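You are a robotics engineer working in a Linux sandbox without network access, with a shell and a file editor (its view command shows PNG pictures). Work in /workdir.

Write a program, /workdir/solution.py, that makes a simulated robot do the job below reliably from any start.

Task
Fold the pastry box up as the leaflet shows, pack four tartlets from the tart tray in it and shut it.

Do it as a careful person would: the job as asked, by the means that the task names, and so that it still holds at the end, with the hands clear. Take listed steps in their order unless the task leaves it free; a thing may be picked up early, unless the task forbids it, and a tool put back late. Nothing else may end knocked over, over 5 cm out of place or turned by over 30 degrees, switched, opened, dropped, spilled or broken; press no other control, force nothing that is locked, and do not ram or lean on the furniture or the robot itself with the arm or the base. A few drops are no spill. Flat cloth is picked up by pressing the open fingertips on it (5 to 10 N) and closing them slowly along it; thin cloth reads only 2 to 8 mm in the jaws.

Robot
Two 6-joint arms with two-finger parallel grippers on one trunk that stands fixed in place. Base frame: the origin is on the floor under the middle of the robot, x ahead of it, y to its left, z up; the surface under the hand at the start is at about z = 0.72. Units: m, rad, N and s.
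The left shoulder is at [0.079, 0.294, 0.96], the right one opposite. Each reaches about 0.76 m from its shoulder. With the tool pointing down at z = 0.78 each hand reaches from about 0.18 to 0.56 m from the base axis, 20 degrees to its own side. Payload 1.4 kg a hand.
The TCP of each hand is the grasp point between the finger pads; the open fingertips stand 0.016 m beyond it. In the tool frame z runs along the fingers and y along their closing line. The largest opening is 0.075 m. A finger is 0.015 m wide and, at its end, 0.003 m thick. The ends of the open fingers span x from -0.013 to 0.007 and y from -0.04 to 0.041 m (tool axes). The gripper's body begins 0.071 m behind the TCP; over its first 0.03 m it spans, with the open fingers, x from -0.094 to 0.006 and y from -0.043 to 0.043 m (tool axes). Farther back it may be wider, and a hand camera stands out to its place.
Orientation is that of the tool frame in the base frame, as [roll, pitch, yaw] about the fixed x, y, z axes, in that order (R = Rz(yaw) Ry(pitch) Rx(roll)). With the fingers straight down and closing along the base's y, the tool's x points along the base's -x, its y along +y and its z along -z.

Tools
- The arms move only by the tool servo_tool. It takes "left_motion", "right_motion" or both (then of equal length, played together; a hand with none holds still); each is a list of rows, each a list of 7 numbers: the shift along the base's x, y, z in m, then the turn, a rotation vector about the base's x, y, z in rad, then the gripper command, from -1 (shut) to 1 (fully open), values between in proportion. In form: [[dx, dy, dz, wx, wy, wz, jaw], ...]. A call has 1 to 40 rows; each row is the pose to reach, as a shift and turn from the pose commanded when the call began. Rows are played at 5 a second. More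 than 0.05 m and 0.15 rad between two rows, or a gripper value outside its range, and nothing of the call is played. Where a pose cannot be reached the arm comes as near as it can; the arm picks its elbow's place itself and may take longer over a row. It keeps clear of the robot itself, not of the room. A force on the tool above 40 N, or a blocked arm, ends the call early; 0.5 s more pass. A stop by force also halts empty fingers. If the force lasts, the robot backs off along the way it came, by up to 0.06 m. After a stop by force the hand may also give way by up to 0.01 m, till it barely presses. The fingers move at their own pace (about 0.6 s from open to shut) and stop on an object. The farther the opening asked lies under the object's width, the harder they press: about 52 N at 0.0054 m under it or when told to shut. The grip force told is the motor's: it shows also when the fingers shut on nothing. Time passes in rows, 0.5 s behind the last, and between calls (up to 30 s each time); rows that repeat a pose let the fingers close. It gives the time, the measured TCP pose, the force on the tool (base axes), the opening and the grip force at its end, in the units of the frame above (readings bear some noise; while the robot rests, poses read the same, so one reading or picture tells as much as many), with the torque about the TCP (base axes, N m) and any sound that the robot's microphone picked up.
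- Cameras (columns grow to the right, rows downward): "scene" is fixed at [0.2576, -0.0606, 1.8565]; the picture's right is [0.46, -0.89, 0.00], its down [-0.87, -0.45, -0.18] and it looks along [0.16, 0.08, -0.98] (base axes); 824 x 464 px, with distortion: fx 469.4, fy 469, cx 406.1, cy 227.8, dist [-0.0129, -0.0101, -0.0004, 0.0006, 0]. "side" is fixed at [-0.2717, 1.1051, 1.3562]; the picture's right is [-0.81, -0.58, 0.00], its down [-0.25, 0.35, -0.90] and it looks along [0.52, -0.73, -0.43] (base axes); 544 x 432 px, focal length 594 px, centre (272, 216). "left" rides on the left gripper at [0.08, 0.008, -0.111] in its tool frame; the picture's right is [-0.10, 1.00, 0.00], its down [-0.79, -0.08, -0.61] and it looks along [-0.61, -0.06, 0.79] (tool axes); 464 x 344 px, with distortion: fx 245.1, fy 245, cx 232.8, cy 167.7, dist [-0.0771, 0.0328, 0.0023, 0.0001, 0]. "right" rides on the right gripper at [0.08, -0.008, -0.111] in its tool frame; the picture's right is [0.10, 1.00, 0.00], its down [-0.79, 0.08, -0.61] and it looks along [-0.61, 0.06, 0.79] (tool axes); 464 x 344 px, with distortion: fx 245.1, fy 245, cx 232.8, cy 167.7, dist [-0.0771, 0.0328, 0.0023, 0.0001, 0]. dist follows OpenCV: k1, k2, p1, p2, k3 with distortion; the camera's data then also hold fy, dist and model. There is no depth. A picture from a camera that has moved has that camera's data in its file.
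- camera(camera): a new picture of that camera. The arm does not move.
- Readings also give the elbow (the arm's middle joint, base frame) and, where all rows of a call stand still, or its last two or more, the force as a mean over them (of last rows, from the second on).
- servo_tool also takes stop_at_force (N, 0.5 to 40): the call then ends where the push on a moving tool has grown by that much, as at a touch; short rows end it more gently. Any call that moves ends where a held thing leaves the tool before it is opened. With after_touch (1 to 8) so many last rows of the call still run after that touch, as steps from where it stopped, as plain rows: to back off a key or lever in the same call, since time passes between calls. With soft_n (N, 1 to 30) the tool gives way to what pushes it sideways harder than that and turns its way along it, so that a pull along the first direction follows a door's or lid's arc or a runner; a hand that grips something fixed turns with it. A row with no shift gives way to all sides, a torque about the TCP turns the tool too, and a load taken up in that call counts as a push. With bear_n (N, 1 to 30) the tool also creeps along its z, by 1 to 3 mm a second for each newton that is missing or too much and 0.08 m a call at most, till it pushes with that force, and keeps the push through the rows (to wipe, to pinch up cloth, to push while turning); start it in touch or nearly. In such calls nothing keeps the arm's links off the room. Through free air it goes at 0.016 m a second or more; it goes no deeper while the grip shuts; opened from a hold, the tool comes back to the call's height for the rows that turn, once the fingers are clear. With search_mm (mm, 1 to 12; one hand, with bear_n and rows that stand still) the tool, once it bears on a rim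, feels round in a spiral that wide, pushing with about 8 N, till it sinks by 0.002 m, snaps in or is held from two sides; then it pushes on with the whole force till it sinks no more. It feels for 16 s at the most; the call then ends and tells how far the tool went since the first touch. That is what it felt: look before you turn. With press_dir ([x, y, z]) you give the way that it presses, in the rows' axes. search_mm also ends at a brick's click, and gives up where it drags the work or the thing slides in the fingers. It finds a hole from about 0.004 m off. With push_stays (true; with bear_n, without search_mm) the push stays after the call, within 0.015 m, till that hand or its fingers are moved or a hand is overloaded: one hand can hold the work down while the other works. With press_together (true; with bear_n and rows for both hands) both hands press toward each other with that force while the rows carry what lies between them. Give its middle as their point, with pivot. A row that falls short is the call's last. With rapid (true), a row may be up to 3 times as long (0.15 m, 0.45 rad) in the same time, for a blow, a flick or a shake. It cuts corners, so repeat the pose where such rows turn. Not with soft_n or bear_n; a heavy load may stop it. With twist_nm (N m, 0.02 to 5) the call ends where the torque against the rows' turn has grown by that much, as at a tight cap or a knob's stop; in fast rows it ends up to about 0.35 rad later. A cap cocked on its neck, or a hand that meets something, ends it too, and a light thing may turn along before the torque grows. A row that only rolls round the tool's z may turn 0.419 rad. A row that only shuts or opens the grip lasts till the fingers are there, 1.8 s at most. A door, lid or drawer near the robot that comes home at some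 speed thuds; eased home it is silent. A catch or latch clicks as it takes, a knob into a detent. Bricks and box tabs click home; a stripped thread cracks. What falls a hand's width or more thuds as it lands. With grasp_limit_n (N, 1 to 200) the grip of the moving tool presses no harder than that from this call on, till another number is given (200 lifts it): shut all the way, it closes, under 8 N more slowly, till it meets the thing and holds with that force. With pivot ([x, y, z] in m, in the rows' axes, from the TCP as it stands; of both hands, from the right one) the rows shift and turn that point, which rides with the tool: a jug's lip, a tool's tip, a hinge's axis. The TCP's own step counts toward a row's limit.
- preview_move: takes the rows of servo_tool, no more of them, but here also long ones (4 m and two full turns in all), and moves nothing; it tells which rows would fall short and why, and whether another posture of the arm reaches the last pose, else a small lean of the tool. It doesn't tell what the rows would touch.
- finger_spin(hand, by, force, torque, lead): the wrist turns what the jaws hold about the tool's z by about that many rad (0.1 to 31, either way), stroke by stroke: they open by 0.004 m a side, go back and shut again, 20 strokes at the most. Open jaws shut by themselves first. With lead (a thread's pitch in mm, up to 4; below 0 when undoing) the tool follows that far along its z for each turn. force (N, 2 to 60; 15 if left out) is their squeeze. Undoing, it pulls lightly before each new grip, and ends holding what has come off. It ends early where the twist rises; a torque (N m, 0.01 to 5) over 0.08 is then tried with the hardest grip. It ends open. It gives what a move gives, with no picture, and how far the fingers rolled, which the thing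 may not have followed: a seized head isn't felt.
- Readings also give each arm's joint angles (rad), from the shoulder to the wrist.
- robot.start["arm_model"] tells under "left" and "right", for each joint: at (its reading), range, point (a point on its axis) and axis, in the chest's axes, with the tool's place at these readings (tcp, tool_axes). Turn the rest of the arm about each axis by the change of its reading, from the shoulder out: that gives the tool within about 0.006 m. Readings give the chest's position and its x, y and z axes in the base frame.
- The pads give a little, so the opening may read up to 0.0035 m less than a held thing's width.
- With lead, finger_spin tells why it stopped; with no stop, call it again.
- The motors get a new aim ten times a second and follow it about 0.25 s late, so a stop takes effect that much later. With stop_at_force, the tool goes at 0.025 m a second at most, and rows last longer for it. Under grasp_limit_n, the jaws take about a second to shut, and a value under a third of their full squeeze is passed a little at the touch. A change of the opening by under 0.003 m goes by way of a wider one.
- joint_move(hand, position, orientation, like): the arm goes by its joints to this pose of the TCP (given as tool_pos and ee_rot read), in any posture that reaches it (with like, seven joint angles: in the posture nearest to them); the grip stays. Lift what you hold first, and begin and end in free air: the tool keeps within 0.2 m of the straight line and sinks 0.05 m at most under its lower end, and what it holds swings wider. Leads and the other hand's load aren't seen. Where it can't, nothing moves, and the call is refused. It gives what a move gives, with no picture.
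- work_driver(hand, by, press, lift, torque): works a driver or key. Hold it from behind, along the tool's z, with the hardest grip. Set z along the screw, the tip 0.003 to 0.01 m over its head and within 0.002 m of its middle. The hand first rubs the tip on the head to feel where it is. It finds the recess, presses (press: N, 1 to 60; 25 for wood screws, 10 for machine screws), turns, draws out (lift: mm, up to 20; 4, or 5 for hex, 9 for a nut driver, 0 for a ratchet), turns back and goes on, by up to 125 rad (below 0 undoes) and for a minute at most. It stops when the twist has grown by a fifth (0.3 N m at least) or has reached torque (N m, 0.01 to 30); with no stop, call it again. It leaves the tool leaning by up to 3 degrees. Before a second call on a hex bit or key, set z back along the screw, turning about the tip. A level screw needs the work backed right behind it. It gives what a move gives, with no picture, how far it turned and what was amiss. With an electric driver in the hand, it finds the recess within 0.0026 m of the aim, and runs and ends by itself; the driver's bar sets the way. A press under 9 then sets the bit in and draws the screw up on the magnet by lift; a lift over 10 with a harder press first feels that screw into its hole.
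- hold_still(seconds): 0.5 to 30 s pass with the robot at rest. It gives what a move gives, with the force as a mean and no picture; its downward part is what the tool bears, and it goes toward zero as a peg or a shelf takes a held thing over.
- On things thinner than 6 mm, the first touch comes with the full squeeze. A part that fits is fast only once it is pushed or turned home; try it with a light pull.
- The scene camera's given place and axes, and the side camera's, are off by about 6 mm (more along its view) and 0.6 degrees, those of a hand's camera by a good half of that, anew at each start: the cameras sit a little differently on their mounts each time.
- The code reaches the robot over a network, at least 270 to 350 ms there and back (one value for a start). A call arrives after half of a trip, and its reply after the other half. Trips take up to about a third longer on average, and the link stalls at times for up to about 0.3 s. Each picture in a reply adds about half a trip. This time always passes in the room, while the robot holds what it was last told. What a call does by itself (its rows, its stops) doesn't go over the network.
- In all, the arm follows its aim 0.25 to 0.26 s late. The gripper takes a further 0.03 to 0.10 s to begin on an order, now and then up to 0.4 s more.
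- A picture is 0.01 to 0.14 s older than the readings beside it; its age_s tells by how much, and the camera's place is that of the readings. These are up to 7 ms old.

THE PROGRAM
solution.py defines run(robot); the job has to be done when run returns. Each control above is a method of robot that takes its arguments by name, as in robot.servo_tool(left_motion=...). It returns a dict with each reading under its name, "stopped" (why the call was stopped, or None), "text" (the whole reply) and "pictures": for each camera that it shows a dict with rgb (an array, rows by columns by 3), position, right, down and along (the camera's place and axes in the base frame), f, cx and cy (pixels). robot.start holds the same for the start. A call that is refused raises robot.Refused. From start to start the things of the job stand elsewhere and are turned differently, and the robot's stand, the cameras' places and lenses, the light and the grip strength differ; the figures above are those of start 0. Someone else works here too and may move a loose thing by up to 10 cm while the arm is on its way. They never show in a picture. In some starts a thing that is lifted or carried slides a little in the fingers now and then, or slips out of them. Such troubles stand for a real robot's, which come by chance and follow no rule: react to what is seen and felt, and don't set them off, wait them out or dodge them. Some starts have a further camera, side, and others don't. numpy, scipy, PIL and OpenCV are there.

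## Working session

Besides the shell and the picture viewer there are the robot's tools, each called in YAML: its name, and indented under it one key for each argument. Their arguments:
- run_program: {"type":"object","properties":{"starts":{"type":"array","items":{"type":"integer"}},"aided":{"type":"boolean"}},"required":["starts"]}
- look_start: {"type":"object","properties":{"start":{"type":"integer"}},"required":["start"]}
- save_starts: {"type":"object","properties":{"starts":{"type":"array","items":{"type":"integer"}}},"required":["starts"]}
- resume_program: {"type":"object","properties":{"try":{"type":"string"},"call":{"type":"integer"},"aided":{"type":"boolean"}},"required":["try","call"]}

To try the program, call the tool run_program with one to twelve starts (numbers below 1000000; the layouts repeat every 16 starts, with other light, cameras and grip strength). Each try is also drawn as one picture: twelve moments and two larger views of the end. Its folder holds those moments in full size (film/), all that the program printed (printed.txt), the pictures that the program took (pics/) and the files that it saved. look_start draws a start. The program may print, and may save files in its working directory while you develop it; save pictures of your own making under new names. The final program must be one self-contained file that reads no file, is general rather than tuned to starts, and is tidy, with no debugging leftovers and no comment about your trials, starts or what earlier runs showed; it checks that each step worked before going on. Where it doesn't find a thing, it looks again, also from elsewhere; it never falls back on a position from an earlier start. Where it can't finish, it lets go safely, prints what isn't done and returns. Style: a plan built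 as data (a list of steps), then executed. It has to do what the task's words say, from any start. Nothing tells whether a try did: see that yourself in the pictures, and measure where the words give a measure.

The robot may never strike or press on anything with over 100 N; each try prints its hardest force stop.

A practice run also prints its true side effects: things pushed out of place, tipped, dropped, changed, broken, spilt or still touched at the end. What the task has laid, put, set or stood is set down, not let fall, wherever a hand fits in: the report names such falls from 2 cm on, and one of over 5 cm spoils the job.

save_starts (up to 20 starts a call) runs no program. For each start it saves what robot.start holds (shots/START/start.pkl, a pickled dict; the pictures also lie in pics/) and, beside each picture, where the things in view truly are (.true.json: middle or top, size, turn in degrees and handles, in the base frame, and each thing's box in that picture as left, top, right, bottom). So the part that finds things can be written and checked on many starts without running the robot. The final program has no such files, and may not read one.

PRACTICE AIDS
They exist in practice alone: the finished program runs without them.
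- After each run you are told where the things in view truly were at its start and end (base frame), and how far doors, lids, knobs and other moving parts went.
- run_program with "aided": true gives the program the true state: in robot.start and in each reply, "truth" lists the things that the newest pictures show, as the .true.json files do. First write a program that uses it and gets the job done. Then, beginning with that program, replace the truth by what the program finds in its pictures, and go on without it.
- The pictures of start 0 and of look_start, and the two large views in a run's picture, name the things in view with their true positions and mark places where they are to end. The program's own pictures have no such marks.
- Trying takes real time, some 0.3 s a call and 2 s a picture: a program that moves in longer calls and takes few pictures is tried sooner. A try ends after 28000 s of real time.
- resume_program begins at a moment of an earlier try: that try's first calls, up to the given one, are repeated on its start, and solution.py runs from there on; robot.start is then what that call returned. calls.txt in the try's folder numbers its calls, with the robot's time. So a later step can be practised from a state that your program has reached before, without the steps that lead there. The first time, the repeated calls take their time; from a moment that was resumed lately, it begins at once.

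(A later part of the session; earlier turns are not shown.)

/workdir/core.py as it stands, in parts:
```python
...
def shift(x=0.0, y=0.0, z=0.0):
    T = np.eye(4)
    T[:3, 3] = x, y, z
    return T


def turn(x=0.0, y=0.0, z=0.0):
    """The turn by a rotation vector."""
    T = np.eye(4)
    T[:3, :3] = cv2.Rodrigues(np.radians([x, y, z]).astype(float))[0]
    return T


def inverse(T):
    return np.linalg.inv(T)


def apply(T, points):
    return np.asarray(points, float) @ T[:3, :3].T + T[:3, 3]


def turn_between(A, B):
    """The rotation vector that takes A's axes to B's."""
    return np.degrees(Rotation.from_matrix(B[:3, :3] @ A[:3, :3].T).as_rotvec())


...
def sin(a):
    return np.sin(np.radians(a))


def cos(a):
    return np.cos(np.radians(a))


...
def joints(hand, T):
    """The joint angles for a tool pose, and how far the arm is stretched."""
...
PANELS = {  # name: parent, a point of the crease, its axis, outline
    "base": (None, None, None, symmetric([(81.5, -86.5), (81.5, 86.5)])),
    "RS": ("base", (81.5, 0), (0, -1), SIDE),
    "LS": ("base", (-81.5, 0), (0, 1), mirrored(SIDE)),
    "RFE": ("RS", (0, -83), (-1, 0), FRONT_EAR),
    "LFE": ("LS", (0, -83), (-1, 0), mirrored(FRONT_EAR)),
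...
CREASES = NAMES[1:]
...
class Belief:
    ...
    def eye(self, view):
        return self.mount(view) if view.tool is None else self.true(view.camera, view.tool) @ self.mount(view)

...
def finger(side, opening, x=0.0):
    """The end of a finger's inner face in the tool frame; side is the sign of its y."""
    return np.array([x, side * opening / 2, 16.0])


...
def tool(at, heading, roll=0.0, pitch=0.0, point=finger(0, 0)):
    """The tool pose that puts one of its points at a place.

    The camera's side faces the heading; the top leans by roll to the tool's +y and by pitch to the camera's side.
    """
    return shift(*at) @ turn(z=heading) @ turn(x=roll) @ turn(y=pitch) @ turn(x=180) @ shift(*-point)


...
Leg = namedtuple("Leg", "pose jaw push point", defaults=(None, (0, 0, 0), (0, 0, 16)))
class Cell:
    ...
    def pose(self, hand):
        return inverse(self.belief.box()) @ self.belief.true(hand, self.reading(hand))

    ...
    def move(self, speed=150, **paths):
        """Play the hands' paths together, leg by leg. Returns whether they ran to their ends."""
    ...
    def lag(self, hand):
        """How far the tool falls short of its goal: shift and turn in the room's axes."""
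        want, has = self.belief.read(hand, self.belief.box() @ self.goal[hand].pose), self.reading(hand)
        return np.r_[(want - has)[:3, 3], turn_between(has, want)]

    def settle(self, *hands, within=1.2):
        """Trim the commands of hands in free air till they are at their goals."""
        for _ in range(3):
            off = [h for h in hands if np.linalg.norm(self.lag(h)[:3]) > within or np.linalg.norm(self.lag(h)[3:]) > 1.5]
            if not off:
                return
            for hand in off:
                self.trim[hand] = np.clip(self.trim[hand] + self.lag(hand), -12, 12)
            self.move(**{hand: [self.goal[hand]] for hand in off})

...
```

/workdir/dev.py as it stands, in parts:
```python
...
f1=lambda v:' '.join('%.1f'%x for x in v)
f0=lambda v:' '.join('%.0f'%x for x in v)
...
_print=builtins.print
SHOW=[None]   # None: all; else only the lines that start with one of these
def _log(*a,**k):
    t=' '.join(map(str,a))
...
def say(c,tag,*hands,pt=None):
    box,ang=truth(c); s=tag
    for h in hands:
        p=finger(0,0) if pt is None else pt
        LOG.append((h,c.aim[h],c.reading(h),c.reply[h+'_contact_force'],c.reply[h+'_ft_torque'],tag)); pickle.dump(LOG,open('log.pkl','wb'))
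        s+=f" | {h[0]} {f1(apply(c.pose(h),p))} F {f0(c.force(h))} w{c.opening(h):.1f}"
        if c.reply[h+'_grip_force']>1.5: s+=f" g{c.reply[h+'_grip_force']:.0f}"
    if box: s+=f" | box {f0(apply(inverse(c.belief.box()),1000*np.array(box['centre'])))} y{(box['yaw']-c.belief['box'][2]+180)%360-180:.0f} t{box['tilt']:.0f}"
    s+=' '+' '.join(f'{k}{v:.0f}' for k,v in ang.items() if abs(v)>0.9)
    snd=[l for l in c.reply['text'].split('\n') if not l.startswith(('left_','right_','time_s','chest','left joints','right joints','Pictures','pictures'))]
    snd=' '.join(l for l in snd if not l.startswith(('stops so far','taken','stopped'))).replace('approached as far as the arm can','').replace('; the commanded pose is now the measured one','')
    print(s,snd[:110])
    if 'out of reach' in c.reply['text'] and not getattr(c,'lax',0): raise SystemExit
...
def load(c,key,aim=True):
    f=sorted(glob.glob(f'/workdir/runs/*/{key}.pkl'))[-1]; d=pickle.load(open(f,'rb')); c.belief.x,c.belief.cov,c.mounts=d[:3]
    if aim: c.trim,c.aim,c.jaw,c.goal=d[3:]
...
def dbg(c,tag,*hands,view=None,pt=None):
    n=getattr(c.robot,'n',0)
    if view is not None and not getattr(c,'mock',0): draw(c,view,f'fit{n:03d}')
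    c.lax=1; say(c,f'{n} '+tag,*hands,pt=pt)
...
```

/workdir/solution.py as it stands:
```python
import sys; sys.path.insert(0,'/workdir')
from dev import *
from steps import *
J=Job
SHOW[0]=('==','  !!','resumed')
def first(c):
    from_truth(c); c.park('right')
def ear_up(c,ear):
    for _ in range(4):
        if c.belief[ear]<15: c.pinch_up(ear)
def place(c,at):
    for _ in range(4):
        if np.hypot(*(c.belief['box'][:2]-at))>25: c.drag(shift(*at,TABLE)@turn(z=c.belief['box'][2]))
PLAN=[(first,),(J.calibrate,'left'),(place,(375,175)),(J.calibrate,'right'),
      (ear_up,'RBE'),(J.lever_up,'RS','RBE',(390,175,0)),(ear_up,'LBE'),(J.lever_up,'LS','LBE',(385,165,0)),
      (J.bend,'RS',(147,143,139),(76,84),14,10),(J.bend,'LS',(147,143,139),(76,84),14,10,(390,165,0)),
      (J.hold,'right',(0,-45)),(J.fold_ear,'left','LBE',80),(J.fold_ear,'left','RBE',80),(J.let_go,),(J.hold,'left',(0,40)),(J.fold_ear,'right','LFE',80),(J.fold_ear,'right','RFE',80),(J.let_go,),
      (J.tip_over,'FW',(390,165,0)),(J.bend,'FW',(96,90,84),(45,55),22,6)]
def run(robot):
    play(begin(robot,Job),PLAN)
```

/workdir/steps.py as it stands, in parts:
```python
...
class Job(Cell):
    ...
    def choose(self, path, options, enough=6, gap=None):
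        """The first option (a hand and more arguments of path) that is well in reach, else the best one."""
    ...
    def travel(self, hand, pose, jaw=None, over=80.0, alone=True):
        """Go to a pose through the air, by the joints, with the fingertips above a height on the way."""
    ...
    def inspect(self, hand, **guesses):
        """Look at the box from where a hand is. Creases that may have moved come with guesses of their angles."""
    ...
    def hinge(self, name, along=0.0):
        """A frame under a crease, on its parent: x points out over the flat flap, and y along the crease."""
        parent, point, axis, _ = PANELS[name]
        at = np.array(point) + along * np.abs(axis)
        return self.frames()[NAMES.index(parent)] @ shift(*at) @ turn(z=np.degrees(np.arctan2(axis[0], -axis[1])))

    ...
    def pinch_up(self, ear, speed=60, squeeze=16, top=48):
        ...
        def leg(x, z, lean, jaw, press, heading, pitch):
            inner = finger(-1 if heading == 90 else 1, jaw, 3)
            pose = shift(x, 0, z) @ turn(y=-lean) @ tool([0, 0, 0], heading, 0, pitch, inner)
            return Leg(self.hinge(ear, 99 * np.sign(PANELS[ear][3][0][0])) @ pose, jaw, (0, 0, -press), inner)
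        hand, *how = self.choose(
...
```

run_program:
  starts: [6,7,4]
  aided: true

```text
start 6: the program ran to its end; ended at 484 s after 195 calls; force stops 0; side effects: none; picture: runs/064_start6/film.png
truly, at the start (base frame, m): pastry box middle [0.465, 0.142, 0.721], turned -3.0 degrees; tartlet middle [0.422, -0.109, 0.733], turned -98.0 degrees; pastry box inside top [0.465, 0.144, 0.723], turned -3.0 degrees; tartlet middle [0.499, -0.111, 0.733], turned -75.0 degrees; tartlet middle [0.649, -0.132, 0.733], turned -29.0 degrees; tartlet middle [0.573, -0.13, 0.733], turned -52.0 degrees; pastry box left front ear middle [0.359, 0.042, 0.721], turned to 0.0 degrees (shut 90.0, open 0.0); pastry box left side middle [0.365, 0.148, 0.721], turned to 0.0 degrees (shut 90.0, open 0.0); pastry box inner wall middle [0.456, -0.006, 0.721], turned to 0.0 degrees (shut 90.0, open 0.0); pastry box wall top middle [0.457, 0.015, 0.721], turned to 0.0 degrees (shut 90.0, open 0.0); pastry box left back ear middle [0.371, 0.252, 0.721], turned to 0.0 degrees (shut 90.0, open 0.0); tart tray middle [0.536, -0.12, 0.724], turned -98.0 degrees; pastry box front wall middle [0.459, 0.037, 0.721], turned to -0.0 degrees (shut 90.0, open 0.0); pastry box back wall middle [0.47, 0.247, 0.721], turned to -0.0 degrees (shut 90.0, open 0.0); hopper lid middle [0.46, -0.407, 0.736], turned -90.0 degrees; pastry box right front ear middle [0.558, 0.031, 0.721], turned to 0.0 degrees (shut 90.0, open 0.0)
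truly, at the end (base frame, m): pastry box middle [0.412, 0.178, 0.722], turned -3.0 degrees; tartlet middle [0.422, -0.109, 0.733], turned -98.0 degrees; pastry box inside top [0.413, 0.179, 0.723], turned -3.0 degrees; tartlet middle [0.499, -0.111, 0.733], turned -75.0 degrees; tartlet middle [0.649, -0.132, 0.733], turned -29.0 degrees; tartlet middle [0.573, -0.13, 0.733], turned -52.0 degrees; pastry box inner wall middle [0.407, 0.046, 0.763], turned to 1.2 degrees (shut 90.0, open 0.0); pastry box wall top middle [0.407, 0.061, 0.748], turned to 4.9 degrees (shut 90.0, open 0.0); pastry box front wall middle [0.408, 0.077, 0.734], turned to 40.2 degrees (shut 90.0, open 0.0); pastry box left front ear middle [0.346, 0.094, 0.744], turned to 82.4 degrees (shut 90.0, open 0.0); pastry box right front ear middle [0.47, 0.092, 0.743], turned to 89.0 degrees (shut 90.0, open 0.0); pastry box left side middle [0.327, 0.182, 0.74], turned to 78.4 degrees (shut 90.0, open 0.0); pastry box right side middle [0.496, 0.174, 0.74], turned to 82.3 degrees (shut 90.0, open 0.0); tart tray middle [0.536, -0.12, 0.724], turned -98.0 degrees; pastry box left back ear middle [0.352, 0.268, 0.744], turned to 78.8 degrees (shut 90.0, open 0.0); pastry box right back ear middle [0.479, 0.261, 0.742], turned to 82.3 degrees (shut 90.0, open 0.0)
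truly, parts that move: pastry box left front ear turns from 90 (shut) to 0 (open) degrees: 0 at the start, -6.9 to 157.8 on the way, 82.4 at the end; pastry box left side turns from 90 (shut) to 0 (open) degrees: 0 at the start, 0 to 139.3 on the way, 78.4 at the end; pastry box inner wall turns from 90 (shut) to 0 (open) degrees: 0 at the start, 0 to 3.7 on the way, 1.2 at the end; pastry box wall top turns from 90 (shut) to 0 (open) degrees: 0 at the start, 0 to 16.3 on the way, 4.9 at the end; pastry box left back ear turns from 90 (shut) to 0 (open) degrees: 0 at the start, -8.6 to 153.8 on the way, 78.8 at the end; pastry box front wall turns from 90 (shut) to 0 (open) degrees: -0 at the start, -0 to 73.1 on the way, 40.2 at the end; pastry box back wall turns from 90 (shut) to 0 (open) degrees: -0 at the start, -11.6 to 1.8 on the way, -0 at the end; pastry box right front ear turns from 90 (shut) to 0 (open) degrees: 0 at the start, -23.3 to 152 on the way, 89 at the end
== step 0 first [] call 2 t4 | box 0 0 1 y0 t0  
== step 1 calibrate ['left'] call 11 t23 | box 12 -3 1 y0 t0  
== step 2 place [] call 17 t36 | box 18 1 1 y-0 t0  
== step 3 calibrate ['right'] call 27 t61 | box 14 -5 1 y-2 t0  
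== step 4 ear_up ['RBE'] call 51 t107 | box 12 -7 1 y-2 t0 RBE36 
== step 5 lever_up ['RS', 'RBE'] call 71 t154 | box 14 -10 2 y-3 t0 RBE36 RS41 LS1 
== step 6 ear_up ['LBE'] call 82 t173 | box 15 -11 2 y-3 t0 LBE24 LW1 RBE36 RS41 
== step 7 lever_up ['LS', 'LBE'] call 98 t210 | box 14 -10 2 y-3 t0 LBE29 LS47 RBE35 LW1 RS41 
== step 8 bend ['RS', 14, 10] call 107 t238 | box 12 -9 2 y-3 t0 RS87 RBE-4 RFE-10 LS47 LBE29 
== step 9 bend ['LS', 14, 10] call 117 t272 | box 16 -16 1 y-2 t0 LS82 LBE1 LW1 RS87 RBE-4 
== step 10 hold ['right'] call 122 t286 | box 17 -14 1 y-2 t0 LS82 RFE-10 RS87 LBE1 RBE-4 
== step 11 fold_ear ['left', 'LBE', 80] call 133 t311 | box 14 -12 1 y-3 t0 LBE79 LS79 RFE-10 RS87 
== step 12 fold_ear ['left', 'RBE', 80] call 144 t340 | box 13 -12 1 y-2 t0 RBE82 LS79 RFE-10 LBE79 RS79 
== step 13 let_go [] call 146 t344 | box 13 -12 1 y-2 t0 RBE82 LBE79 LS79 RS79 
== step 14 hold ['left'] call 151 t357 | box 16 -11 1 y-2 t0 LBE79 RBE82 LS79 RS79 LW1 
== step 15 fold_ear ['right', 'LFE', 80] call 162 t385 | box 14 -13 1 y-2 t0 LFE82 LBE79 RBE82 LS78 RS79 RFE-10 
== step 16 fold_ear ['right', 'RFE', 80] call 173 t422 | box 14 -12 1 y-2 t0 RFE90 LBE79 RBE82 LS78 RS82 LFE82 
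== step 17 let_go [] call 175 t426 | box 14 -13 2 y-2 t0 RFE90 RBE82 LBE79 LFE82 RS82 LS78 
== step 18 tip_over ['FW'] call 186 t458 | box 14 -11 2 y-3 t0 LS78 LFE82 LBE79 FW29 WT1 RFE89 RS82 RBE82 
== step 19 bend ['FW', 22, 6] call 195 t484 | box 21 6 2 y-3 t0 IW1 WT5 FW40 LFE82 RFE89 LS78 RS82 LBE79 RBE82

start 7: the program ran to its end; ended at 514 s after 216 calls; force stops 0; side effects: none; picture: runs/064_start7/film.png
truly, at the start (base frame, m): pastry box middle [0.352, -0.018, 0.721], turned -15.0 degrees; tartlet middle [0.374, -0.299, 0.733], turned 121.0 degrees; pastry box inside top [0.352, -0.016, 0.723], turned -15.0 degrees; tartlet middle [0.521, -0.337, 0.733], turned 75.0 degrees; tartlet middle [0.299, -0.287, 0.733], turned 144.0 degrees; tartlet middle [0.446, -0.326, 0.733], turned 98.0 degrees; pastry box left side middle [0.255, 0.008, 0.721], turned to 0.0 degrees (shut 90.0, open 0.0); pastry box left front ear middle [0.227, -0.094, 0.721], turned to 0.0 degrees (shut 90.0, open 0.0); tart tray middle [0.41, -0.312, 0.724], turned 75.0 degrees; pastry box front wall middle [0.324, -0.12, 0.721], turned to -0.0 degrees (shut 90.0, open 0.0); hopper lid middle [0.36, -0.507, 0.736], turned -90.0 degrees; pastry box wall top middle [0.318, -0.141, 0.721], turned to 0.0 degrees (shut 90.0, open 0.0); pastry box inner wall middle [0.313, -0.161, 0.721], turned to 0.0 degrees (shut 90.0, open 0.0); pastry box left back ear middle [0.283, 0.109, 0.721], turned to 0.0 degrees (shut 90.0, open 0.0); pastry box back wall middle [0.379, 0.084, 0.721], turned to -0.0 degrees (shut 90.0, open 0.0); pastry box right side middle [0.448, -0.044, 0.721], turned to 0.0 degrees (shut 90.0, open 0.0)
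truly, at the end (base frame, m): pastry box middle [0.397, 0.17, 0.722], turned 2.0 degrees; tartlet middle [0.374, -0.299, 0.733], turned 121.0 degrees; pastry box inside top [0.397, 0.172, 0.723], turned 2.0 degrees; tartlet middle [0.521, -0.337, 0.733], turned 75.0 degrees; tartlet middle [0.299, -0.287, 0.733], turned 144.0 degrees; tartlet middle [0.446, -0.326, 0.733], turned 98.0 degrees; pastry box inner wall middle [0.402, 0.023, 0.735], turned to -0.6 degrees (shut 90.0, open 0.0); pastry box wall top middle [0.401, 0.044, 0.731], turned to -1.5 degrees (shut 90.0, open 0.0); pastry box front wall middle [0.4, 0.066, 0.726], turned to 13.2 degrees (shut 90.0, open 0.0); pastry box left front ear middle [0.337, 0.081, 0.744], turned to 79.9 degrees (shut 90.0, open 0.0); pastry box right front ear middle [0.463, 0.086, 0.744], turned to 82.8 degrees (shut 90.0, open 0.0); pastry box left side middle [0.312, 0.168, 0.74], turned to 78.0 degrees (shut 90.0, open 0.0); pastry box right side middle [0.482, 0.173, 0.74], turned to 79.1 degrees (shut 90.0, open 0.0); pastry box left back ear middle [0.33, 0.254, 0.744], turned to 81.7 degrees (shut 90.0, open 0.0); pastry box right back ear middle [0.459, 0.259, 0.744], turned to 81.0 degrees (shut 90.0, open 0.0); pastry box back wall middle [0.394, 0.275, 0.722], turned to -0.2 degrees (shut 90.0, open 0.0)
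truly, parts that move: pastry box left side turns from 90 (shut) to 0 (open) degrees: 0 at the start, -0.1 to 137.1 on the way, 78 at the end; pastry box left front ear turns from 90 (shut) to 0 (open) degrees: 0 at the start, -3.8 to 154.1 on the way, 79.9 at the end; pastry box front wall turns from 90 (shut) to 0 (open) degrees: -0 at the start, -0 to 54.4 on the way, 13.2 at the end; pastry box wall top turns from 90 (shut) to 0 (open) degrees: 0 at the start, -1.5 to 1.3 on the way, -1.5 at the end; pastry box inner wall turns from 90 (shut) to 0 (open) degrees: 0 at the start, -0.6 to 0 on the way, -0.6 at the end; pastry box left back ear turns from 90 (shut) to 0 (open) degrees: 0 at the start, -3.8 to 157.1 on the way, 81.7 at the end; pastry box back wall turns from 90 (shut) to 0 (open) degrees: -0 at the start, -3.3 to 0.4 on the way, -0.2 at the end; pastry box right side turns from 90 (shut) to 0 (open) degrees: 0 at the start, -0.2 to 146.7 on the way, 79.1 at the end
== step 0 first [] call 2 t3 | box -0 0 1 y0 t0  
== step 1 calibrate ['left'] call 11 t22 | box -5 2 1 y1 t0  
== step 2 place [] call 22 t47 | box -3 -6 1 y1 t0  
== step 3 calibrate ['right'] call 32 t72 | box -3 2 1 y0 t0  
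== step 4 ear_up ['RBE'] call 46 t98 | box -1 -0 2 y1 t0 RBE23 
== step 5 lever_up ['RS', 'RBE'] call 66 t144 | box 1 -2 1 y0 t0 RBE30 RS44 
== step 6 ear_up ['LBE'] call 101 t200 | box -1 0 1 y0 t0 LBE25 RBE30 RS44 
  !! 116 stopped in row 3 (left hand): the held thing left the tool; the commanded pose is now the 
== step 7 lever_up ['LS', 'LBE'] call 120 t246 | box -0 -3 1 y-0 t0 LBE24 LS47 RBE30 RS44 RW1 
== step 8 bend ['RS', 14, 10] call 129 t275 | box -1 -1 1 y-0 t0 RBE-3 RS87 RW1 RFE-11 LBE24 LS47 
== step 9 bend ['LS', 14, 10] call 139 t311 | box 1 -2 1 y-1 t0 LS80 LBE6 LFE-1 RS87 RBE-3 
== step 10 hold ['right'] call 144 t324 | box 2 -3 1 y-1 t0 LFE-1 RFE-11 LS80 RS87 LBE6 RBE-3 
== step 11 fold_ear ['left', 'LBE', 80] call 155 t348 | box 1 -3 1 y-1 t0 LBE82 LFE-1 RFE-11 LS77 RS87 
== step 12 fold_ear ['left', 'RBE', 80] call 166 t376 | box 1 -3 1 y-1 t0 RBE81 LFE-1 LS77 RFE-11 RS80 
== step 13 let_go [] call 168 t380 | box 1 -2 2 y-1 t0 RBE81 LBE82 LFE-1 RW1 LS77 RS80 
== step 14 hold ['left'] call 173 t393 | box 1 -0 1 y-1 t0 RBE81 LBE82 RS80 LS77 LFE-1 RFE-11 
== step 15 fold_ear ['right', 'LFE', 80] call 183 t419 | box 0 -2 1 y-1 t0 LFE81 RBE81 LBE82 RS80 LS78 RFE-11 
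== step 16 fold_ear ['right', 'RFE', 80] call 194 t455 | box 0 -2 1 y-0 t0 RFE84 RBE81 LBE82 RS79 LS78 LFE80 
== step 17 let_go [] call 196 t459 | box 0 -2 2 y-0 t0 RFE84 RBE81 LBE82 LFE80 RS79 LS78 
== step 18 tip_over ['FW'] call 207 t489 | box 3 1 2 y-0 t0 LS78 LFE80 LBE82 FW29 WT1 RFE83 RS79 RBE81 
== step 19 bend ['FW', 22, 6] call 216 t514 | box -2 -1 2 y0 t0 WT-2 FW13 LFE80 RFE83 LS78 RS79 LBE82 RBE81

start 4: the program crashed; ended at 446 s after 190 calls; force stops 0; side effects: none; picture: runs/064_start4/film.png
truly, at the start (base frame, m): pastry box middle [0.38, 0.09, 0.721], turned 29.0 degrees; tartlet middle [0.57, -0.16, 0.733], turned 99.0 degrees; pastry box inside top [0.379, 0.092, 0.723], turned 29.0 degrees; tartlet middle [0.496, -0.181, 0.733], turned 122.0 degrees; tartlet middle [0.42, -0.185, 0.733], turned 145.0 degrees; tartlet middle [0.346, -0.205, 0.733], turned 168.0 degrees; pastry box left side middle [0.293, 0.041, 0.721], turned to 0.0 degrees (shut 90.0, open 0.0); pastry box left back ear middle [0.242, 0.133, 0.721], turned to 0.0 degrees (shut 90.0, open 0.0); pastry box back wall middle [0.328, 0.182, 0.721], turned to -0.0 degrees (shut 90.0, open 0.0); pastry box front wall middle [0.431, -0.001, 0.721], turned to -0.0 degrees (shut 90.0, open 0.0); pastry box left front ear middle [0.345, -0.051, 0.721], turned to 0.0 degrees (shut 90.0, open 0.0); pastry box right side middle [0.467, 0.139, 0.721], turned to 0.0 degrees (shut 90.0, open 0.0); pastry box wall top middle [0.442, -0.02, 0.721], turned to 0.0 degrees (shut 90.0, open 0.0); pastry box inner wall middle [0.453, -0.039, 0.721], turned to 0.0 degrees (shut 90.0, open 0.0); pastry box right back ear middle [0.416, 0.23, 0.721], turned to 0.0 degrees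 (shut 90.0, open 0.0); pastry box right front ear middle [0.519, 0.047, 0.721], turned to 0.0 degrees (shut 90.0, open 0.0)
truly, at the end (base frame, m): pastry box middle [0.415, 0.142, 0.721], turned -3.0 degrees; tartlet middle [0.57, -0.16, 0.733], turned 99.0 degrees; pastry box inside top [0.415, 0.143, 0.723], turned -3.0 degrees; tartlet middle [0.496, -0.181, 0.733], turned 122.0 degrees; tartlet middle [0.42, -0.185, 0.733], turned 145.0 degrees; tartlet middle [0.346, -0.205, 0.733], turned 168.0 degrees; pastry box right front ear middle [0.473, 0.053, 0.743], turned to 84.3 degrees (shut 90.0, open 0.0); pastry box front wall middle [0.41, 0.037, 0.721], turned to -0.0 degrees (shut 90.0, open 0.0); pastry box wall top middle [0.409, 0.015, 0.722], turned to 0.4 degrees (shut 90.0, open 0.0); pastry box inner wall middle [0.408, -0.007, 0.722], turned to -0.1 degrees (shut 90.0, open 0.0); pastry box right side middle [0.5, 0.138, 0.74], turned to 81.0 degrees (shut 90.0, open 0.0); pastry box left front ear middle [0.31, 0.041, 0.722], turned to 1.1 degrees (shut 90.0, open 0.0); pastry box left side middle [0.315, 0.147, 0.722], turned to 1.2 degrees (shut 90.0, open 0.0); pastry box right back ear middle [0.483, 0.225, 0.743], turned to 81.6 degrees (shut 90.0, open 0.0); pastry box back wall middle [0.42, 0.247, 0.722], turned to 0.0 degrees (shut 90.0, open 0.0); pastry box left back ear middle [0.321, 0.251, 0.722], turned to 0.1 degrees (shut 90.0, open 0.0)
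truly, parts that move: pastry box left side turns from 90 (shut) to 0 (open) degrees: 0 at the start, 0 to 1.5 on the way, 1.2 at the end; pastry box left back ear turns from 90 (shut) to 0 (open) degrees: 0 at the start, 0 to 1.3 on the way, 0.1 at the end; pastry box back wall turns from 90 (shut) to 0 (open) degrees: -0 at the start, -6.2 to 1 on the way, 0 at the end; pastry box front wall turns from 90 (shut) to 0 (open) degrees: -0 at the start, -0 to 1.2 on the way, -0 at the end; pastry box left front ear turns from 90 (shut) to 0 (open) degrees: 0 at the start, 0 to 1.3 on the way, 1.1 at the end; pastry box right side turns from 90 (shut) to 0 (open) degrees: 0 at the start, -0.6 to 146.5 on the way, 81 at the end; pastry box wall top turns from 90 (shut) to 0 (open) degrees: 0 at the start, 0 to 0.4 on the way, 0.4 at the end; pastry box inner wall turns from 90 (shut) to 0 (open) degrees: 0 at the start, -0.2 to 0 on the way, -0.1 at the end
== step 0 first [] call 2 t3 | box 0 0 1 y0 t0  
== step 1 calibrate ['left'] call 11 t21 | box 2 -4 1 y-0 t0  
== step 2 place [] call 17 t34 | box 0 -6 1 y0 t0  
== step 3 calibrate ['right'] call 27 t58 | box -2 -6 1 y-1 t0  
== step 4 ear_up ['RBE'] call 41 t84 | box -5 -6 1 y-0 t0 RBE24 
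== step 5 lever_up ['RS', 'RBE'] call 58 t121 | box 4 -10 2 y-0 t0 RBE31 RS49 LBE1 
== step 6 ear_up ['LBE'] call 102 t191 | box 3 -10 1 y-2 t0 RBE31 LFE1 RS49 
== step 7 lever_up ['LS', 'LBE'] call 111 t207 | box 5 -9 1 y-2 t0 RBE31 LFE1 RS49 
== step 8 bend ['RS', 14, 10] call 120 t236 | box 4 -8 2 y-1 t0 RS87 RBE-3 RFE-11 LS1 
== step 9 bend ['LS', 14, 10] call 131 t278 | box 5 -14 1 y-2 t0 LFE1 LS1 RFE-11 RS87 RBE-3 
== step 10 hold ['right'] call 135 t288 | box 6 -11 1 y-2 t0 RS87 RFE-11 LFE1 LS1 RBE-3 
== step 11 fold_ear ['left', 'LBE', 80] call 144 t318 | box 5 -12 1 y-2 t0 RS87 RFE-11 LFE1 LS1 
== step 12 fold_ear ['left', 'RBE', 80] call 155 t346 | box 5 -11 1 y-2 t0 RBE82 RS79 RFE-11 LFE1 LS1 
== step 13 let_go [] call 157 t351 | box 5 -11 2 y-2 t0 RBE82 RS79 RFE-11 LFE1 
== step 14 hold ['left'] call 162 t363 | box 6 -10 1 y-1 t0 RBE82 RS79 LS1 RFE-11 
== step 15 fold_ear ['right', 'LFE', 80] call 173 t391 | box 4 -12 1 y-2 t0 RBE82 LFE1 RS79 LS1 
== step 16 fold_ear ['right', 'RFE', 80] call 184 t424 | box 5 -13 1 y-2 t0 RFE84 RBE82 RS81 LS1 LFE1 
== step 17 let_go [] call 186 t428 | box 4 -13 1 y-2 t0 RFE84 RBE82 RS81 LS1 LFE1 
Traceback (most recent call last):
  File "solution.py", line 20, in run
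    play(begin(robot,Job),PLAN)
    ~~~~^^^^^^^^^^^^^^^^^^^^^^^
  File "/workdir/dev.py", line 137, in play
    f,*a=plan[job.step]; f(job,*a); job.step+=1
                         ~^^^^^^^^
  File "/workdir/steps.py", line 408, in tip_over
    self.travel(hand, path(*how)[0][0], 30, over=50)
    ~~~~~~~~~~~^^^^^^^^^^^^^^^^^^^^^^^^^^^^^^^^^^^^^
  File "/workdir/steps.py", line 115, in travel
    raise Failed(f"the {hand} hand did not get to its place")
core.Failed: the right hand did not get to its place
```

```bash
cd /workdir && for s in 6 7 4; do echo "--- $s"; grep -E "closed|rolled|choose|see" runs/064_start$s/all.txt | awk '/closed/{f=1} f' | head -0; done; awk '/== step 5/{f=1} /== step 6/{f=0} f' runs/064_start4/all.txt | cut -c1-150 | head -24; echo; awk '/== step 18/{f=1} f' runs/064_start7/all.txt | cut -c1-170; awk '/== step 18/{f=1} f' runs/064_start6/all.txt | cut -c1-170;  awk '/== step 3/{f=1} /== step 4/{f=0} f' runs/064_start6/all.txt | cut -c1-150
```

```text
--- 6
--- 7
--- 4
== step 5 lever_up ['RS', 'RBE'] call 58 t121 | box 4 -10 2 y-0 t0 RBE31 RS49 LBE1 
choose left 90 0 slack 11
60 see 0.97 d0.3  | box 3 -10 2 y-1 t0 LBE1 RBE31 LFE1 RS49 
63 closed | l -97.0 110.0 1.3 F -0 -0 22 w35.8 g14 | box 3 -10 2 y-1 t0 RBE31 LFE1 RS49 
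64 rolled | l -95.5 88.4 3.7 F -1 3 9 w0.0 g3 | box 4 -8 2 y-1 t0 RBE31 LFE1 RS49 
67 see 0.93 d0.8  | box 3 -11 2 y-2 t0 RBE31 LFE1 RS49 
choose left 90 0 slack 12
69 see 0.94 d0.6  | box 3 -11 2 y-1 t0 RBE31 RS49 LFE1 
74 closed | l -96.4 115.4 2.4 F -1 -1 22 w37.9 g5 | box 3 -11 2 y-1 t0 RBE31 LFE1 RS49 
75 rolled | l -95.7 90.9 3.7 F -2 2 7 w0.0 g8 | box 3 -9 1 y-1 t0 RBE31 LFE1 RS49 
78 see 0.94 d1.1  | box 3 -10 2 y-1 t0 RBE31 LFE1 RS49 
choose left 90 0 slack 12
80 see 0.96 d0.5  | box 3 -10 2 y-1 t0 RBE31 RS49 LFE1 
86 closed | l -94.4 114.9 2.2 F -2 -1 22 w37.3 g7 | box 3 -10 2 y-1 t0 RBE31 RS49 LFE1 
87 rolled | l -93.9 92.7 4.8 F -0 2 6 w1.0 | box 4 -9 1 y-1 t0 RBE31 LFE1 RS49 
90 see 0.98 d0.4  | box 3 -10 2 y-1 t0 RBE31 LFE1 RS49 
choose left 90 0 slack 12
92 see 0.93 d0.4  | box 3 -10 2 y-1 t0 RBE31 LFE1 RS49 
97 closed | l -94.6 114.6 2.1 F -0 -0 17 w37.6 g6 | box 4 -10 2 y-1 t0 RBE31 RS49 LFE1 
98 rolled | l -94.2 91.6 3.9 F -3 3 9 w0.1 | box 4 -9 1 y-1 t0 RBE31 LFE1 RS49 
101 see 0.91 d0.9  | box 3 -10 1 y-2 t0 RBE31 LFE1 RS49 

== step 18 tip_over ['FW'] call 207 t489 | box 3 1 2 y-0 t0 LS78 LFE80 LBE82 FW29 WT1 RFE83 RS79 RBE81 
choose right 96 45 1 -15 0 slack 3
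209 see 0.83 d1.1  | box -1 -0 2 y0 t0 FW21 LFE80 RFE83 LS78 RS79 LBE82 RBE81 
210 clamped | r 3.3 -102.3 20.0 F -1 -1 1 w0.0 g40 | box 2 17 2 y2 t0 WT-2 FW14 LFE80 RFE83 LS78 RS79 LBE82 RBE81 
212 turned | r 3.6 -83.9 25.6 F -2 -2 -0 w0.0 g40 | box 2 18 2 y2 t0 FW13 WT-2 LFE80 RFE83 LS78 RS79 LBE82 RBE81 
215 see 0.90 d0.3  | box -2 -1 2 y0 t0 WT-2 FW13 LFE80 RFE83 LS78 RS79 LBE82 RBE81 
== step 19 bend ['FW', 22, 6] call 216 t514 | box -2 -1 2 y0 t0 WT-2 FW13 LFE80 RFE83 LS78 RS79 LBE82 RBE81 
== step 18 tip_over ['FW'] call 186 t458 | box 14 -11 2 y-3 t0 LS78 LFE82 LBE79 FW29 WT1 RFE89 RS82 RBE82 
choose right 96 45 1 -15 0 slack 2
188 see 0.89 d0.6  | box 13 -14 2 y-2 t0 FW24 LFE82 RFE89 LS78 RS82 LBE79 RBE82 
189 clamped | r 2.1 -100.7 21.2 F -0 -2 2 w2.1 g59 | box 16 1 2 y-2 t0 IW4 WT8 FW33 LFE82 RFE89 LS78 RS82 LBE79 RBE82 
191 turned | r 4.8 -75.8 36.6 F 1 1 4 w2.0 g59 | box 21 8 2 y-3 t0 IW4 WT16 FW73 LFE85 RFE89 LS78 RS82 LBE79 RBE82 
194 see 0.56 d0.7  | box 21 6 2 y-3 t0 IW1 WT5 FW40 LFE82 RFE89 LS78 RS82 LBE79 RBE82 
== step 19 bend ['FW', 22, 6] call 195 t484 | box 21 6 2 y-3 t0 IW1 WT5 FW40 LFE82 RFE89 LS78 RS82 LBE79 RBE82 
== step 3 calibrate ['right'] call 27 t61 | box 14 -5 1 y-2 t0  
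choose left 90 10 slack 16
30 see 0.95 d0.7  | box 13 -8 1 y-2 t0  
34 closed | l 97.2 106.9 -5.8 F 2 -0 19 w45.1 g13 | box 13 -7 1 y-2 t0  
35 rolled | l 98.1 92.9 13.3 F -4 2 14 w38.0 g10 | box 12 -5 2 y-3 t0 RBE53 
38 see 0.90 d1.1  | box 12 -8 1 y-2 t0 RBE12 
choose left 90 10 slack 16
40 see 0.88 d0.5  | box 13 -9 1 y-2 t0 RBE12 
46 closed | l 98.1 107.8 -5.2 F 1 -1 19 w43.7 g11 | box 13 -6 2 y-2 t0 RBE12 
47 rolled | l 99.4 93.3 14.0 F -0 0 12 w37.3 g10 | box 13 -5 2 y-2 t0 RBE66 
50 see 0.96 d0.6  | box 12 -7 1 y-2 t0 RBE36 
```

```bash
cd /workdir && python3 - <<'EOF'
import cv2,numpy as np
ims=[cv2.resize(cv2.imread(f),None,fx=0.6,fy=0.6,interpolation=cv2.INTER_AREA) for f in ['runs/064_start4/fit060.png','runs/064_start4/fit069.png']]
cv2.imwrite('v/a.png',np.hstack(ims))
import pickle,sys
from dev import *
for s in (4,7,6):
  for h,aim,read,F,M,tag in pickle.load(open(f'runs/064_start{s}/log.pkl','rb')):
    if 'closed' in tag:
        d=inverse(read)@aim
        print(s,tag,h,'read z %.1f'%(apply(read,[0,0,16])[2]-720),'aim-read',f1(d[:3,3]),f1(turn_between(np.eye(4),d)),'M tool',np.array(M)@read[:3,:3]*10,'q',f0(joints(h,read)[0]))
EOF
grep -E "closed|rolled" runs/064_start7/all.txt | cut -c1-130
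```

```text
4 36 closed left read z 0.7 aim-read 40.8 40.0 24.0 -8.7 5.8 1.3 M tool [ 3.9  0.3 -1.2] q 2 36 119 15 92 -32
4 63 closed left read z -0.1 aim-read 3.7 10.0 22.1 -2.9 -0.8 0.2 M tool [2.9 0.6 0.1] q -5 31 130 19 87 -4
4 74 closed left read z 0.9 aim-read 4.3 4.6 23.4 -1.0 -0.5 0.2 M tool [ 0.  -0.2  0.6] q -5 30 130 19 89 -4
4 86 closed left read z 0.8 aim-read 6.2 4.7 22.3 -1.0 -0.1 -0.1 M tool [ 0.1 -0.4 -0.5] q -6 30 130 18 89 -5
4 97 closed left read z 0.8 aim-read 7.2 6.5 22.7 -1.5 0.3 0.2 M tool [-0.2 -0.6 -0.2] q -6 30 130 18 89 -6
7 41 closed left read z -1.8 aim-read 47.5 2.3 43.7 -0.8 7.7 0.3 M tool [ 3.3  0.2 -0.5] q -7 53 85 33 87 8
7 73 closed left read z 0.3 aim-read -1.3 1.9 25.1 -0.2 -1.3 0.1 M tool [ 0.5 -0.9  0.2] q -9 32 127 22 91 -8
7 84 closed left read z -0.1 aim-read -0.6 4.9 24.4 -1.3 -1.1 0.0 M tool [ 4.1 -0.3  0.1] q -9 32 128 21 90 -9
7 96 closed left read z -1.4 aim-read 1.2 11.1 22.7 -3.3 -0.8 0.3 M tool [ 4.   0.  -0.3] q -9 32 128 20 88 -10
6 34 closed left read z 0.1 aim-read 67.9 7.4 40.5 -2.1 10.9 0.4 M tool [ 3.8  1.1 -0.7] q -5 53 84 29 87 3
6 46 closed left read z 0.1 aim-read 65.7 4.8 39.1 -1.5 10.7 0.2 M tool [ 2.9  1.3 -0.9] q -5 53 84 30 86 6
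6 77 closed left read z -2.9 aim-read 12.9 9.9 20.8 -2.8 1.3 0.2 M tool [3.5 0.3 0. ] q -5 32 127 18 88 -2
41 closed | l 99.4 108.7 -2.5 F -0 1 20 w46.0 g13 | box 1 3 1 y1 t0  
42 rolled | l 101.6 97.4 18.0 F 1 -2 13 w39.0 g13 | box 1 3 2 y1 t0 RBE52 
73 closed | l -92.8 113.9 1.7 F -1 -0 22 w38.8 g7 | box -1 -1 2 y-1 t0 RBE30 RS44 
74 rolled | l -92.3 92.4 3.8 F -2 3 8 w0.0 | box -1 0 1 y-1 t0 RBE30 RS44 
84 closed | l -93.5 111.7 1.3 F -1 1 21 w33.7 | box 0 0 2 y-0 t0 RBE30 RS44 
85 rolled | l -92.3 90.2 3.5 F -0 2 9 w0.0 g12 | box 0 1 1 y-0 t0 RBE30 RS44 
96 closed | l -93.4 106.7 0.1 F 0 2 22 w47.1 g14 | box 0 2 2 y-0 t0 LBE2 RBE30 RS44 
97 rolled | l -93.2 95.5 18.9 F 2 -1 14 w39.4 g15 | box 0 2 2 y-0 t0 LBE54 RBE30 RS44 
```

View /workdir/v/a.png

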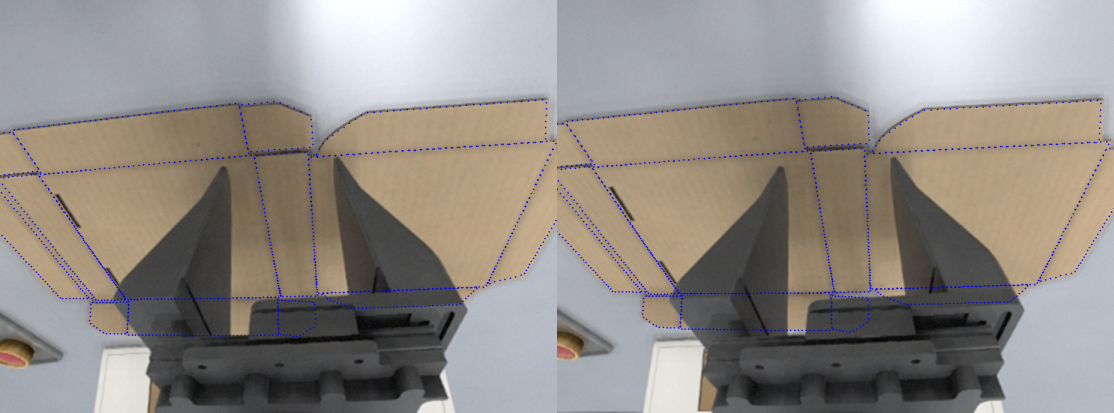

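```bash
cd /workdir && python3 - <<'EOF'
import re
s=open('steps.py').read()
s=s.replace("inner = finger(-1 if heading == 90 else 1, jaw, 3)","inner = finger(-1 if heading == 90 else 1, jaw, -1.5)")
s=s.replace("self.hinge(ear, 99 * np.sign(PANELS[ear][3][0][0]))","self.hinge(ear, 104 * np.sign(PANELS[ear][3][0][0]))")
s+='''
    def lock_front(self, hand):
        """Lift the front flap with a fingertip, roll its end over the ears, and squeeze it home between the fingers."""
        def leg(y, z, lean, jaw, push, heading, pitch):
            tip = finger(1 if heading == 180 else -1, jaw + 3, -1.5)
            return Leg(shift(0, y, z) @ turn(x=lean) @ tool([0, 0, 0], heading, 0, pitch, tip), jaw, (0, *push), tip)

        def path(*how):
            start = self.belief["FW"]
            y, z = -77.5 - 81.5 * cos(start), max(7, 81.5 * sin(start) - 19)
            lifting = [(-77.5 - 81.5 * cos(a), 81.5 * sin(a) - 18, 45, 0, (a / 30 * sin(a), a / 30 * cos(a)))
                       for a in np.linspace(start, 65, 4)[1:]]
            return [leg(*row, *how) for row in [
                (y - 22, 55, 45, 0, (0, 0)), (y - 22, z, 45, 0, (0, 0)), (y, z, 45, 0, (0, 0)), *lifting,
                (-88, 61, 35, 0, (3, -1)), (-70, 56, 22, 44, (3, -2)), (-64, 44, 20, 44, (1, -4)),
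                (-64, 32, 15, 38, (0, -4)), (-66, 20, 10, 31, (0, -3)), (-68, 10, 3, 25, (0, -2)), (-77, 10, 0, 8, (0, 0))]]
        _, *how = self.choose(path, [(hand, heading, pitch) for pitch in (0, 10, -10, 20, -20, 30, -30) for heading in (180, 0)], 4)
        self.travel(hand, path(*how)[0].pose, 0, over=55)
        self.inspect(hand)
        for k, step in enumerate(path(*how)[1:]):
            self.move(50, **{hand: [step]})
            dbg(self, f"lock {k} aim {apply(step.pose, step.point).round()[1:]} has {apply(self.pose(hand), step.point).round()}", hand)  # DEV
            self.settle(hand, within=2, limit=30)
            dbg(self, f"     {k} has {apply(self.pose(hand), step.point).round()}", hand)  # DEV
        self.move(50, **{hand: [step._replace(jaw=0)] * 4})
        dbg(self, "squeezed", hand)  # DEV
        self.move(50, **{hand: [step._replace(jaw=30), Leg(shift(z=60) @ step.pose)]})
        self.inspect(hand, FW=(90,), WT=(90,), IW=(90,))
'''
open('steps.py','w').write(s)
c=open('core.py').read()
c=c.replace("def settle(self, *hands, within=1.2):","def settle(self, *hands, within=1.2, limit=12):").replace("self.lag(hand), -12, 12)","self.lag(hand), -limit, limit)")
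open('core.py','w').write(c)
d=open('dev.py').read()
d=d.replace("s+=' '+' '.join(f'{k}{v:.0f}' for k,v in ang.items() if abs(v)>0.9)","s+=' '+' '.join(f'{k}{ang[k]:.0f}' for k in CREASES if abs(ang.get(k,0))>0.9 and (not ONLY or k in ONLY))")
d=d.replace("SHOW=[None]","ONLY=[]\nSHOW=[None]")
open('dev.py','w').write(d)
p=open('solution.py').read()
p=p.replace("(J.bend,'FW',(96,90,84),(45,55),22,6)]","(J.hold,'left',(0,35),22),(J.lock_front,'right'),(J.let_go,)]").replace("SHOW[0]=('==','  !!','resumed')","")
open('solution.py','w').write(p)
EOF
python3 mock.py 6 2>&1 | tail -5
```

```text
choose right -80 30 slack 6
choose right 64 LS -1 15 0 slack 2
choose left 180 30 -73 slack 20
choose right 180 10 slack 6
start 6 calls 136 rows 1020
```

resume_program:
  try: "064_start6"
  call: 186
  aided: true

```text
start 6: the program ran to its end; ended at 516 s after 39 calls; force stops 0; side effects: none; picture: runs/065_start6/film.png
truly, at the start (base frame, m): pastry box middle [0.465, 0.142, 0.721], turned -3.0 degrees; tartlet middle [0.422, -0.109, 0.733], turned -98.0 degrees; pastry box inside top [0.465, 0.144, 0.723], turned -3.0 degrees; tartlet middle [0.499, -0.111, 0.733], turned -75.0 degrees; tartlet middle [0.649, -0.132, 0.733], turned -29.0 degrees; tartlet middle [0.573, -0.13, 0.733], turned -52.0 degrees; pastry box left front ear middle [0.359, 0.042, 0.721], turned to 0.0 degrees (shut 90.0, open 0.0); pastry box left side middle [0.365, 0.148, 0.721], turned to 0.0 degrees (shut 90.0, open 0.0); pastry box inner wall middle [0.456, -0.006, 0.721], turned to 0.0 degrees (shut 90.0, open 0.0); pastry box wall top middle [0.457, 0.015, 0.721], turned to 0.0 degrees (shut 90.0, open 0.0); pastry box left back ear middle [0.371, 0.252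, 0.721], turned to 0.0 degrees (shut 90.0, open 0.0); tart tray middle [0.536, -0.12, 0.724], turned -98.0 degrees; pastry box front wall middle [0.459, 0.037, 0.721], turned to -0.0 degrees (shut 90.0, open 0.0); pastry box back wall middle [0.47, 0.247, 0.721], turned to -0.0 degrees (shut 90.0, open 0.0); hopper lid middle [0.46, -0.407, 0.736], turned -90.0 degrees; pastry box right front ear middle [0.558, 0.031, 0.721], turned to 0.0 degrees (shut 90.0, open 0.0)
truly, at the end (base frame, m): pastry box middle [0.413, 0.155, 0.721], turned -3.0 degrees; tartlet middle [0.422, -0.109, 0.733], turned -98.0 degrees; pastry box inside top [0.413, 0.156, 0.723], turned -3.0 degrees; tartlet middle [0.499, -0.111, 0.733], turned -75.0 degrees; tartlet middle [0.649, -0.132, 0.733], turned -29.0 degrees; tartlet middle [0.573, -0.13, 0.733], turned -52.0 degrees; pastry box front wall middle [0.407, 0.05, 0.722], turned to 0.0 degrees (shut 90.0, open 0.0); pastry box wall top middle [0.406, 0.028, 0.722], turned to -0.1 degrees (shut 90.0, open 0.0); pastry box inner wall middle [0.405, 0.006, 0.722], turned to -0.0 degrees (shut 90.0, open 0.0); pastry box back wall middle [0.418, 0.26, 0.722], turned to 0.0 degrees (shut 90.0, open 0.0); pastry box left front ear middle [0.307, 0.054, 0.722], turned to 0.1 degrees (shut 90.0, open 0.0); pastry box right front ear middle [0.504, 0.044, 0.732], turned to 0.0 degrees (shut 90.0, open 0.0); pastry box right side middle [0.51, 0.15, 0.732], turned to 34.4 degrees (shut 90.0, open 0.0); pastry box right back ear middle [0.511, 0.253, 0.737], turned to 17.9 degrees (shut 90.0, open 0.0); pastry box left side middle [0.313, 0.16, 0.722], turned to 0.3 degrees (shut 90.0, open 0.0); pastry box left back ear middle [0.319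, 0.264, 0.722], turned to 0.1 degrees (shut 90.0, open 0.0)
truly, parts that move: pastry box left front ear turns from 90 (shut) to 0 (open) degrees: 0 at the start, 0 to 0.2 on the way, 0.1 at the end; pastry box left side turns from 90 (shut) to 0 (open) degrees: 0 at the start, 0 to 0.8 on the way, 0.3 at the end; pastry box inner wall turns from 90 (shut) to 0 (open) degrees: 0 at the start, 0 to 0 on the way, -0 at the end; pastry box wall top turns from 90 (shut) to 0 (open) degrees: 0 at the start, -0.1 to 0 on the way, -0.1 at the end; pastry box left back ear turns from 90 (shut) to 0 (open) degrees: 0 at the start, 0 to 0.4 on the way, 0.1 at the end; pastry box front wall turns from 90 (shut) to 0 (open) degrees: -0 at the start, -0 to 0.2 on the way, 0 at the end; pastry box back wall turns from 90 (shut) to 0 (open) degrees: -0 at the start, -0.4 to 0.3 on the way, 0 at the end; pastry box right front ear turns from 90 (shut) to 0 (open) degrees: 0 at the start, 0 to 0 on the way, 0 at the end
 has [   1. -152.   12.] | r -0.8 -152.8 10.9 F 1 0 -1 w0.0 g46 | box 15 -13 1 y-3 t0 RS34 RBE18 
196      2 has [   1. -152.   12.] | r -0.8 -152.8 10.9 F 1 0 -1 w0.0 g46 | box 15 -13 1 y-3 t0 RS34 RBE18 
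197 lock 3 aim [-137.   38.] has [   1. -131.   45.] | r -0.2 -131.3 43.1 F 1 1 -2 w0.0 g45 | box 15 -13 1 y-3 t0 RS34 RBE18 
199      3 has [   2. -136.   39.] | r 0.1 -137.1 37.5 F 0 1 -0 w0.0 g45 | box 15 -13 1 y-3 t0 RS34 RBE18 
200 lock 4 aim [-112.   56.] has [  -0. -111.   56.] | r -1.8 -111.7 54.5 F 0 1 -2 w0.0 g45 | box 15 -13 1 y-3 t0 RS34 RBE18 
200      4 has [  -0. -111.   56.] | r -1.8 -111.7 54.5 F 0 1 -2 w0.0 g45 | box 15 -13 1 y-3 t0 RS34 RBE18 
201 lock 5 aim [-88.  61.] has [ -3. -85.  60.] | r -4.7 -86.0 58.9 F -1 -0 1 w0.0 g45 | box 15 -13 1 y-3 t0 RS34 RBE18 
203      5 has [ -0. -88.  60.] | r -1.6 -89.0 59.1 F -1 -1 0 w0.0 g45 | box 15 -13 1 y-3 t0 RS34 RBE18 
204 lock 6 aim [-70.  56.] has [ -1. -73.  50.] | r -2.2 -94.4 40.8 F -2 -2 1 w43.7 | box 15 -13 1 y-3 t0 RS34 RBE18 
207      6 has [ -0. -70.  56.] | r -1.9 -91.8 46.7 F 1 1 0 w43.7 | box 15 -13 1 y-3 t0 RS34 RBE18 
208 lock 7 aim [-64.  44.] has [ -6. -84.  32.] | r -7.9 -106.3 24.8 F -2 -2 1 w43.7 | box 15 -13 1 y-3 t0 RS34 RBE18 
210      7 has [ -0. -62.  43.] | r -1.7 -84.1 34.8 F 1 0 -0 w43.7 | box 15 -13 1 y-3 t0 RS34 RBE18 
211 lock 8 aim [-64.  32.] has [ -1. -67.  32.] | r -2.9 -86.2 25.9 F -2 -4 1 w37.7 | box 15 -13 1 y-3 t0 RS34 RBE18 
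212      8 has [  0. -64.  31.] | r -1.3 -83.7 25.4 F -0 -1 0 w37.7 | box 15 -13 1 y-3 t0 RS34 RBE18 
213 lock 9 aim [-66.  20.] has [  4. -60.  26.] | r 3.0 -76.8 22.0 F -1 -1 1 w30.9 | box 15 -13 1 y-3 t0 RS34 RBE18 
214      9 has [ -0. -66.  19.] | r -1.9 -82.3 15.5 F -2 -3 1 w30.9 | box 15 -13 1 y-3 t0 RS34 RBE18 
215 lock 10 aim [-68.  10.] has [  3. -63.  15.] | r 1.9 -77.3 14.0 F -1 -2 -1 w25.0 | box 15 -13 1 y-3 t0 RS34 RBE18 
217      10 has [ -0. -69.   9.] | r -1.6 -82.9 8.1 F 1 2 1 w25.0 | box 15 -13 1 y-3 t0 RS34 RBE18 
218 lock 11 aim [-77.  10.] has [  4. -72.  18.] | r 2.9 -77.5 17.1 F -2 -2 1 w8.8 | box 15 -13 1 y-3 t0 RS34 RBE18 
219      11 has [  1. -76.  10.] | r -0.5 -81.5 10.0 F 1 -0 1 w8.8 | box 15 -13 1 y-3 t0 RS34 RBE18 
220 squeezed | r -0.6 -81.4 10.2 F 0 -1 1 w0.1 g45 | box 15 -13 1 y-3 t0 RS34 RBE18 
222 see 0.78 d0.3  | box 16 -13 1 y-3 t0 RS34 RBE18 
== step 20 lock_front ['right'] call 223 t512 | box 16 -13 1 y-3 t0 RS34 RBE18 
== step 21 let_go [] call 225 t516 | box 16 -14 1 y-3 t0 RS34 RBE18
```

```bash
cd /workdir && sed -i "s/^J=Job/J=Job\nSHOW[0]=('  !!','RESULT')/" solution.py && cat > seg.sh <<'EOF'
#!/bin/bash
# seg.sh RUN FROM_STEP TO_STEP [width]: the log between two steps of every start of a run
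for d in runs/$(printf %03d $((10#$1)))_start*; do echo "--- ${d##*_}"; awk -v a="== step $(($2-1)) " -v b="== step $3 " 'index($0,a)==1{f=1;next} f{print} index($0,b)==1{f=0}' $d/all.txt | sed -E 's/ +/ /g; s/\| box [-0-9]+ [-0-9]+ [-0-9]+ y[-0-9]+ t0//' | grep -E "${PAT:-.}" | cut -c1-${4:-140}; done
EOF
chmod +x seg.sh; grep -n "SHOW" solution.py
```

```text
5:SHOW[0]=('  !!','RESULT')
```

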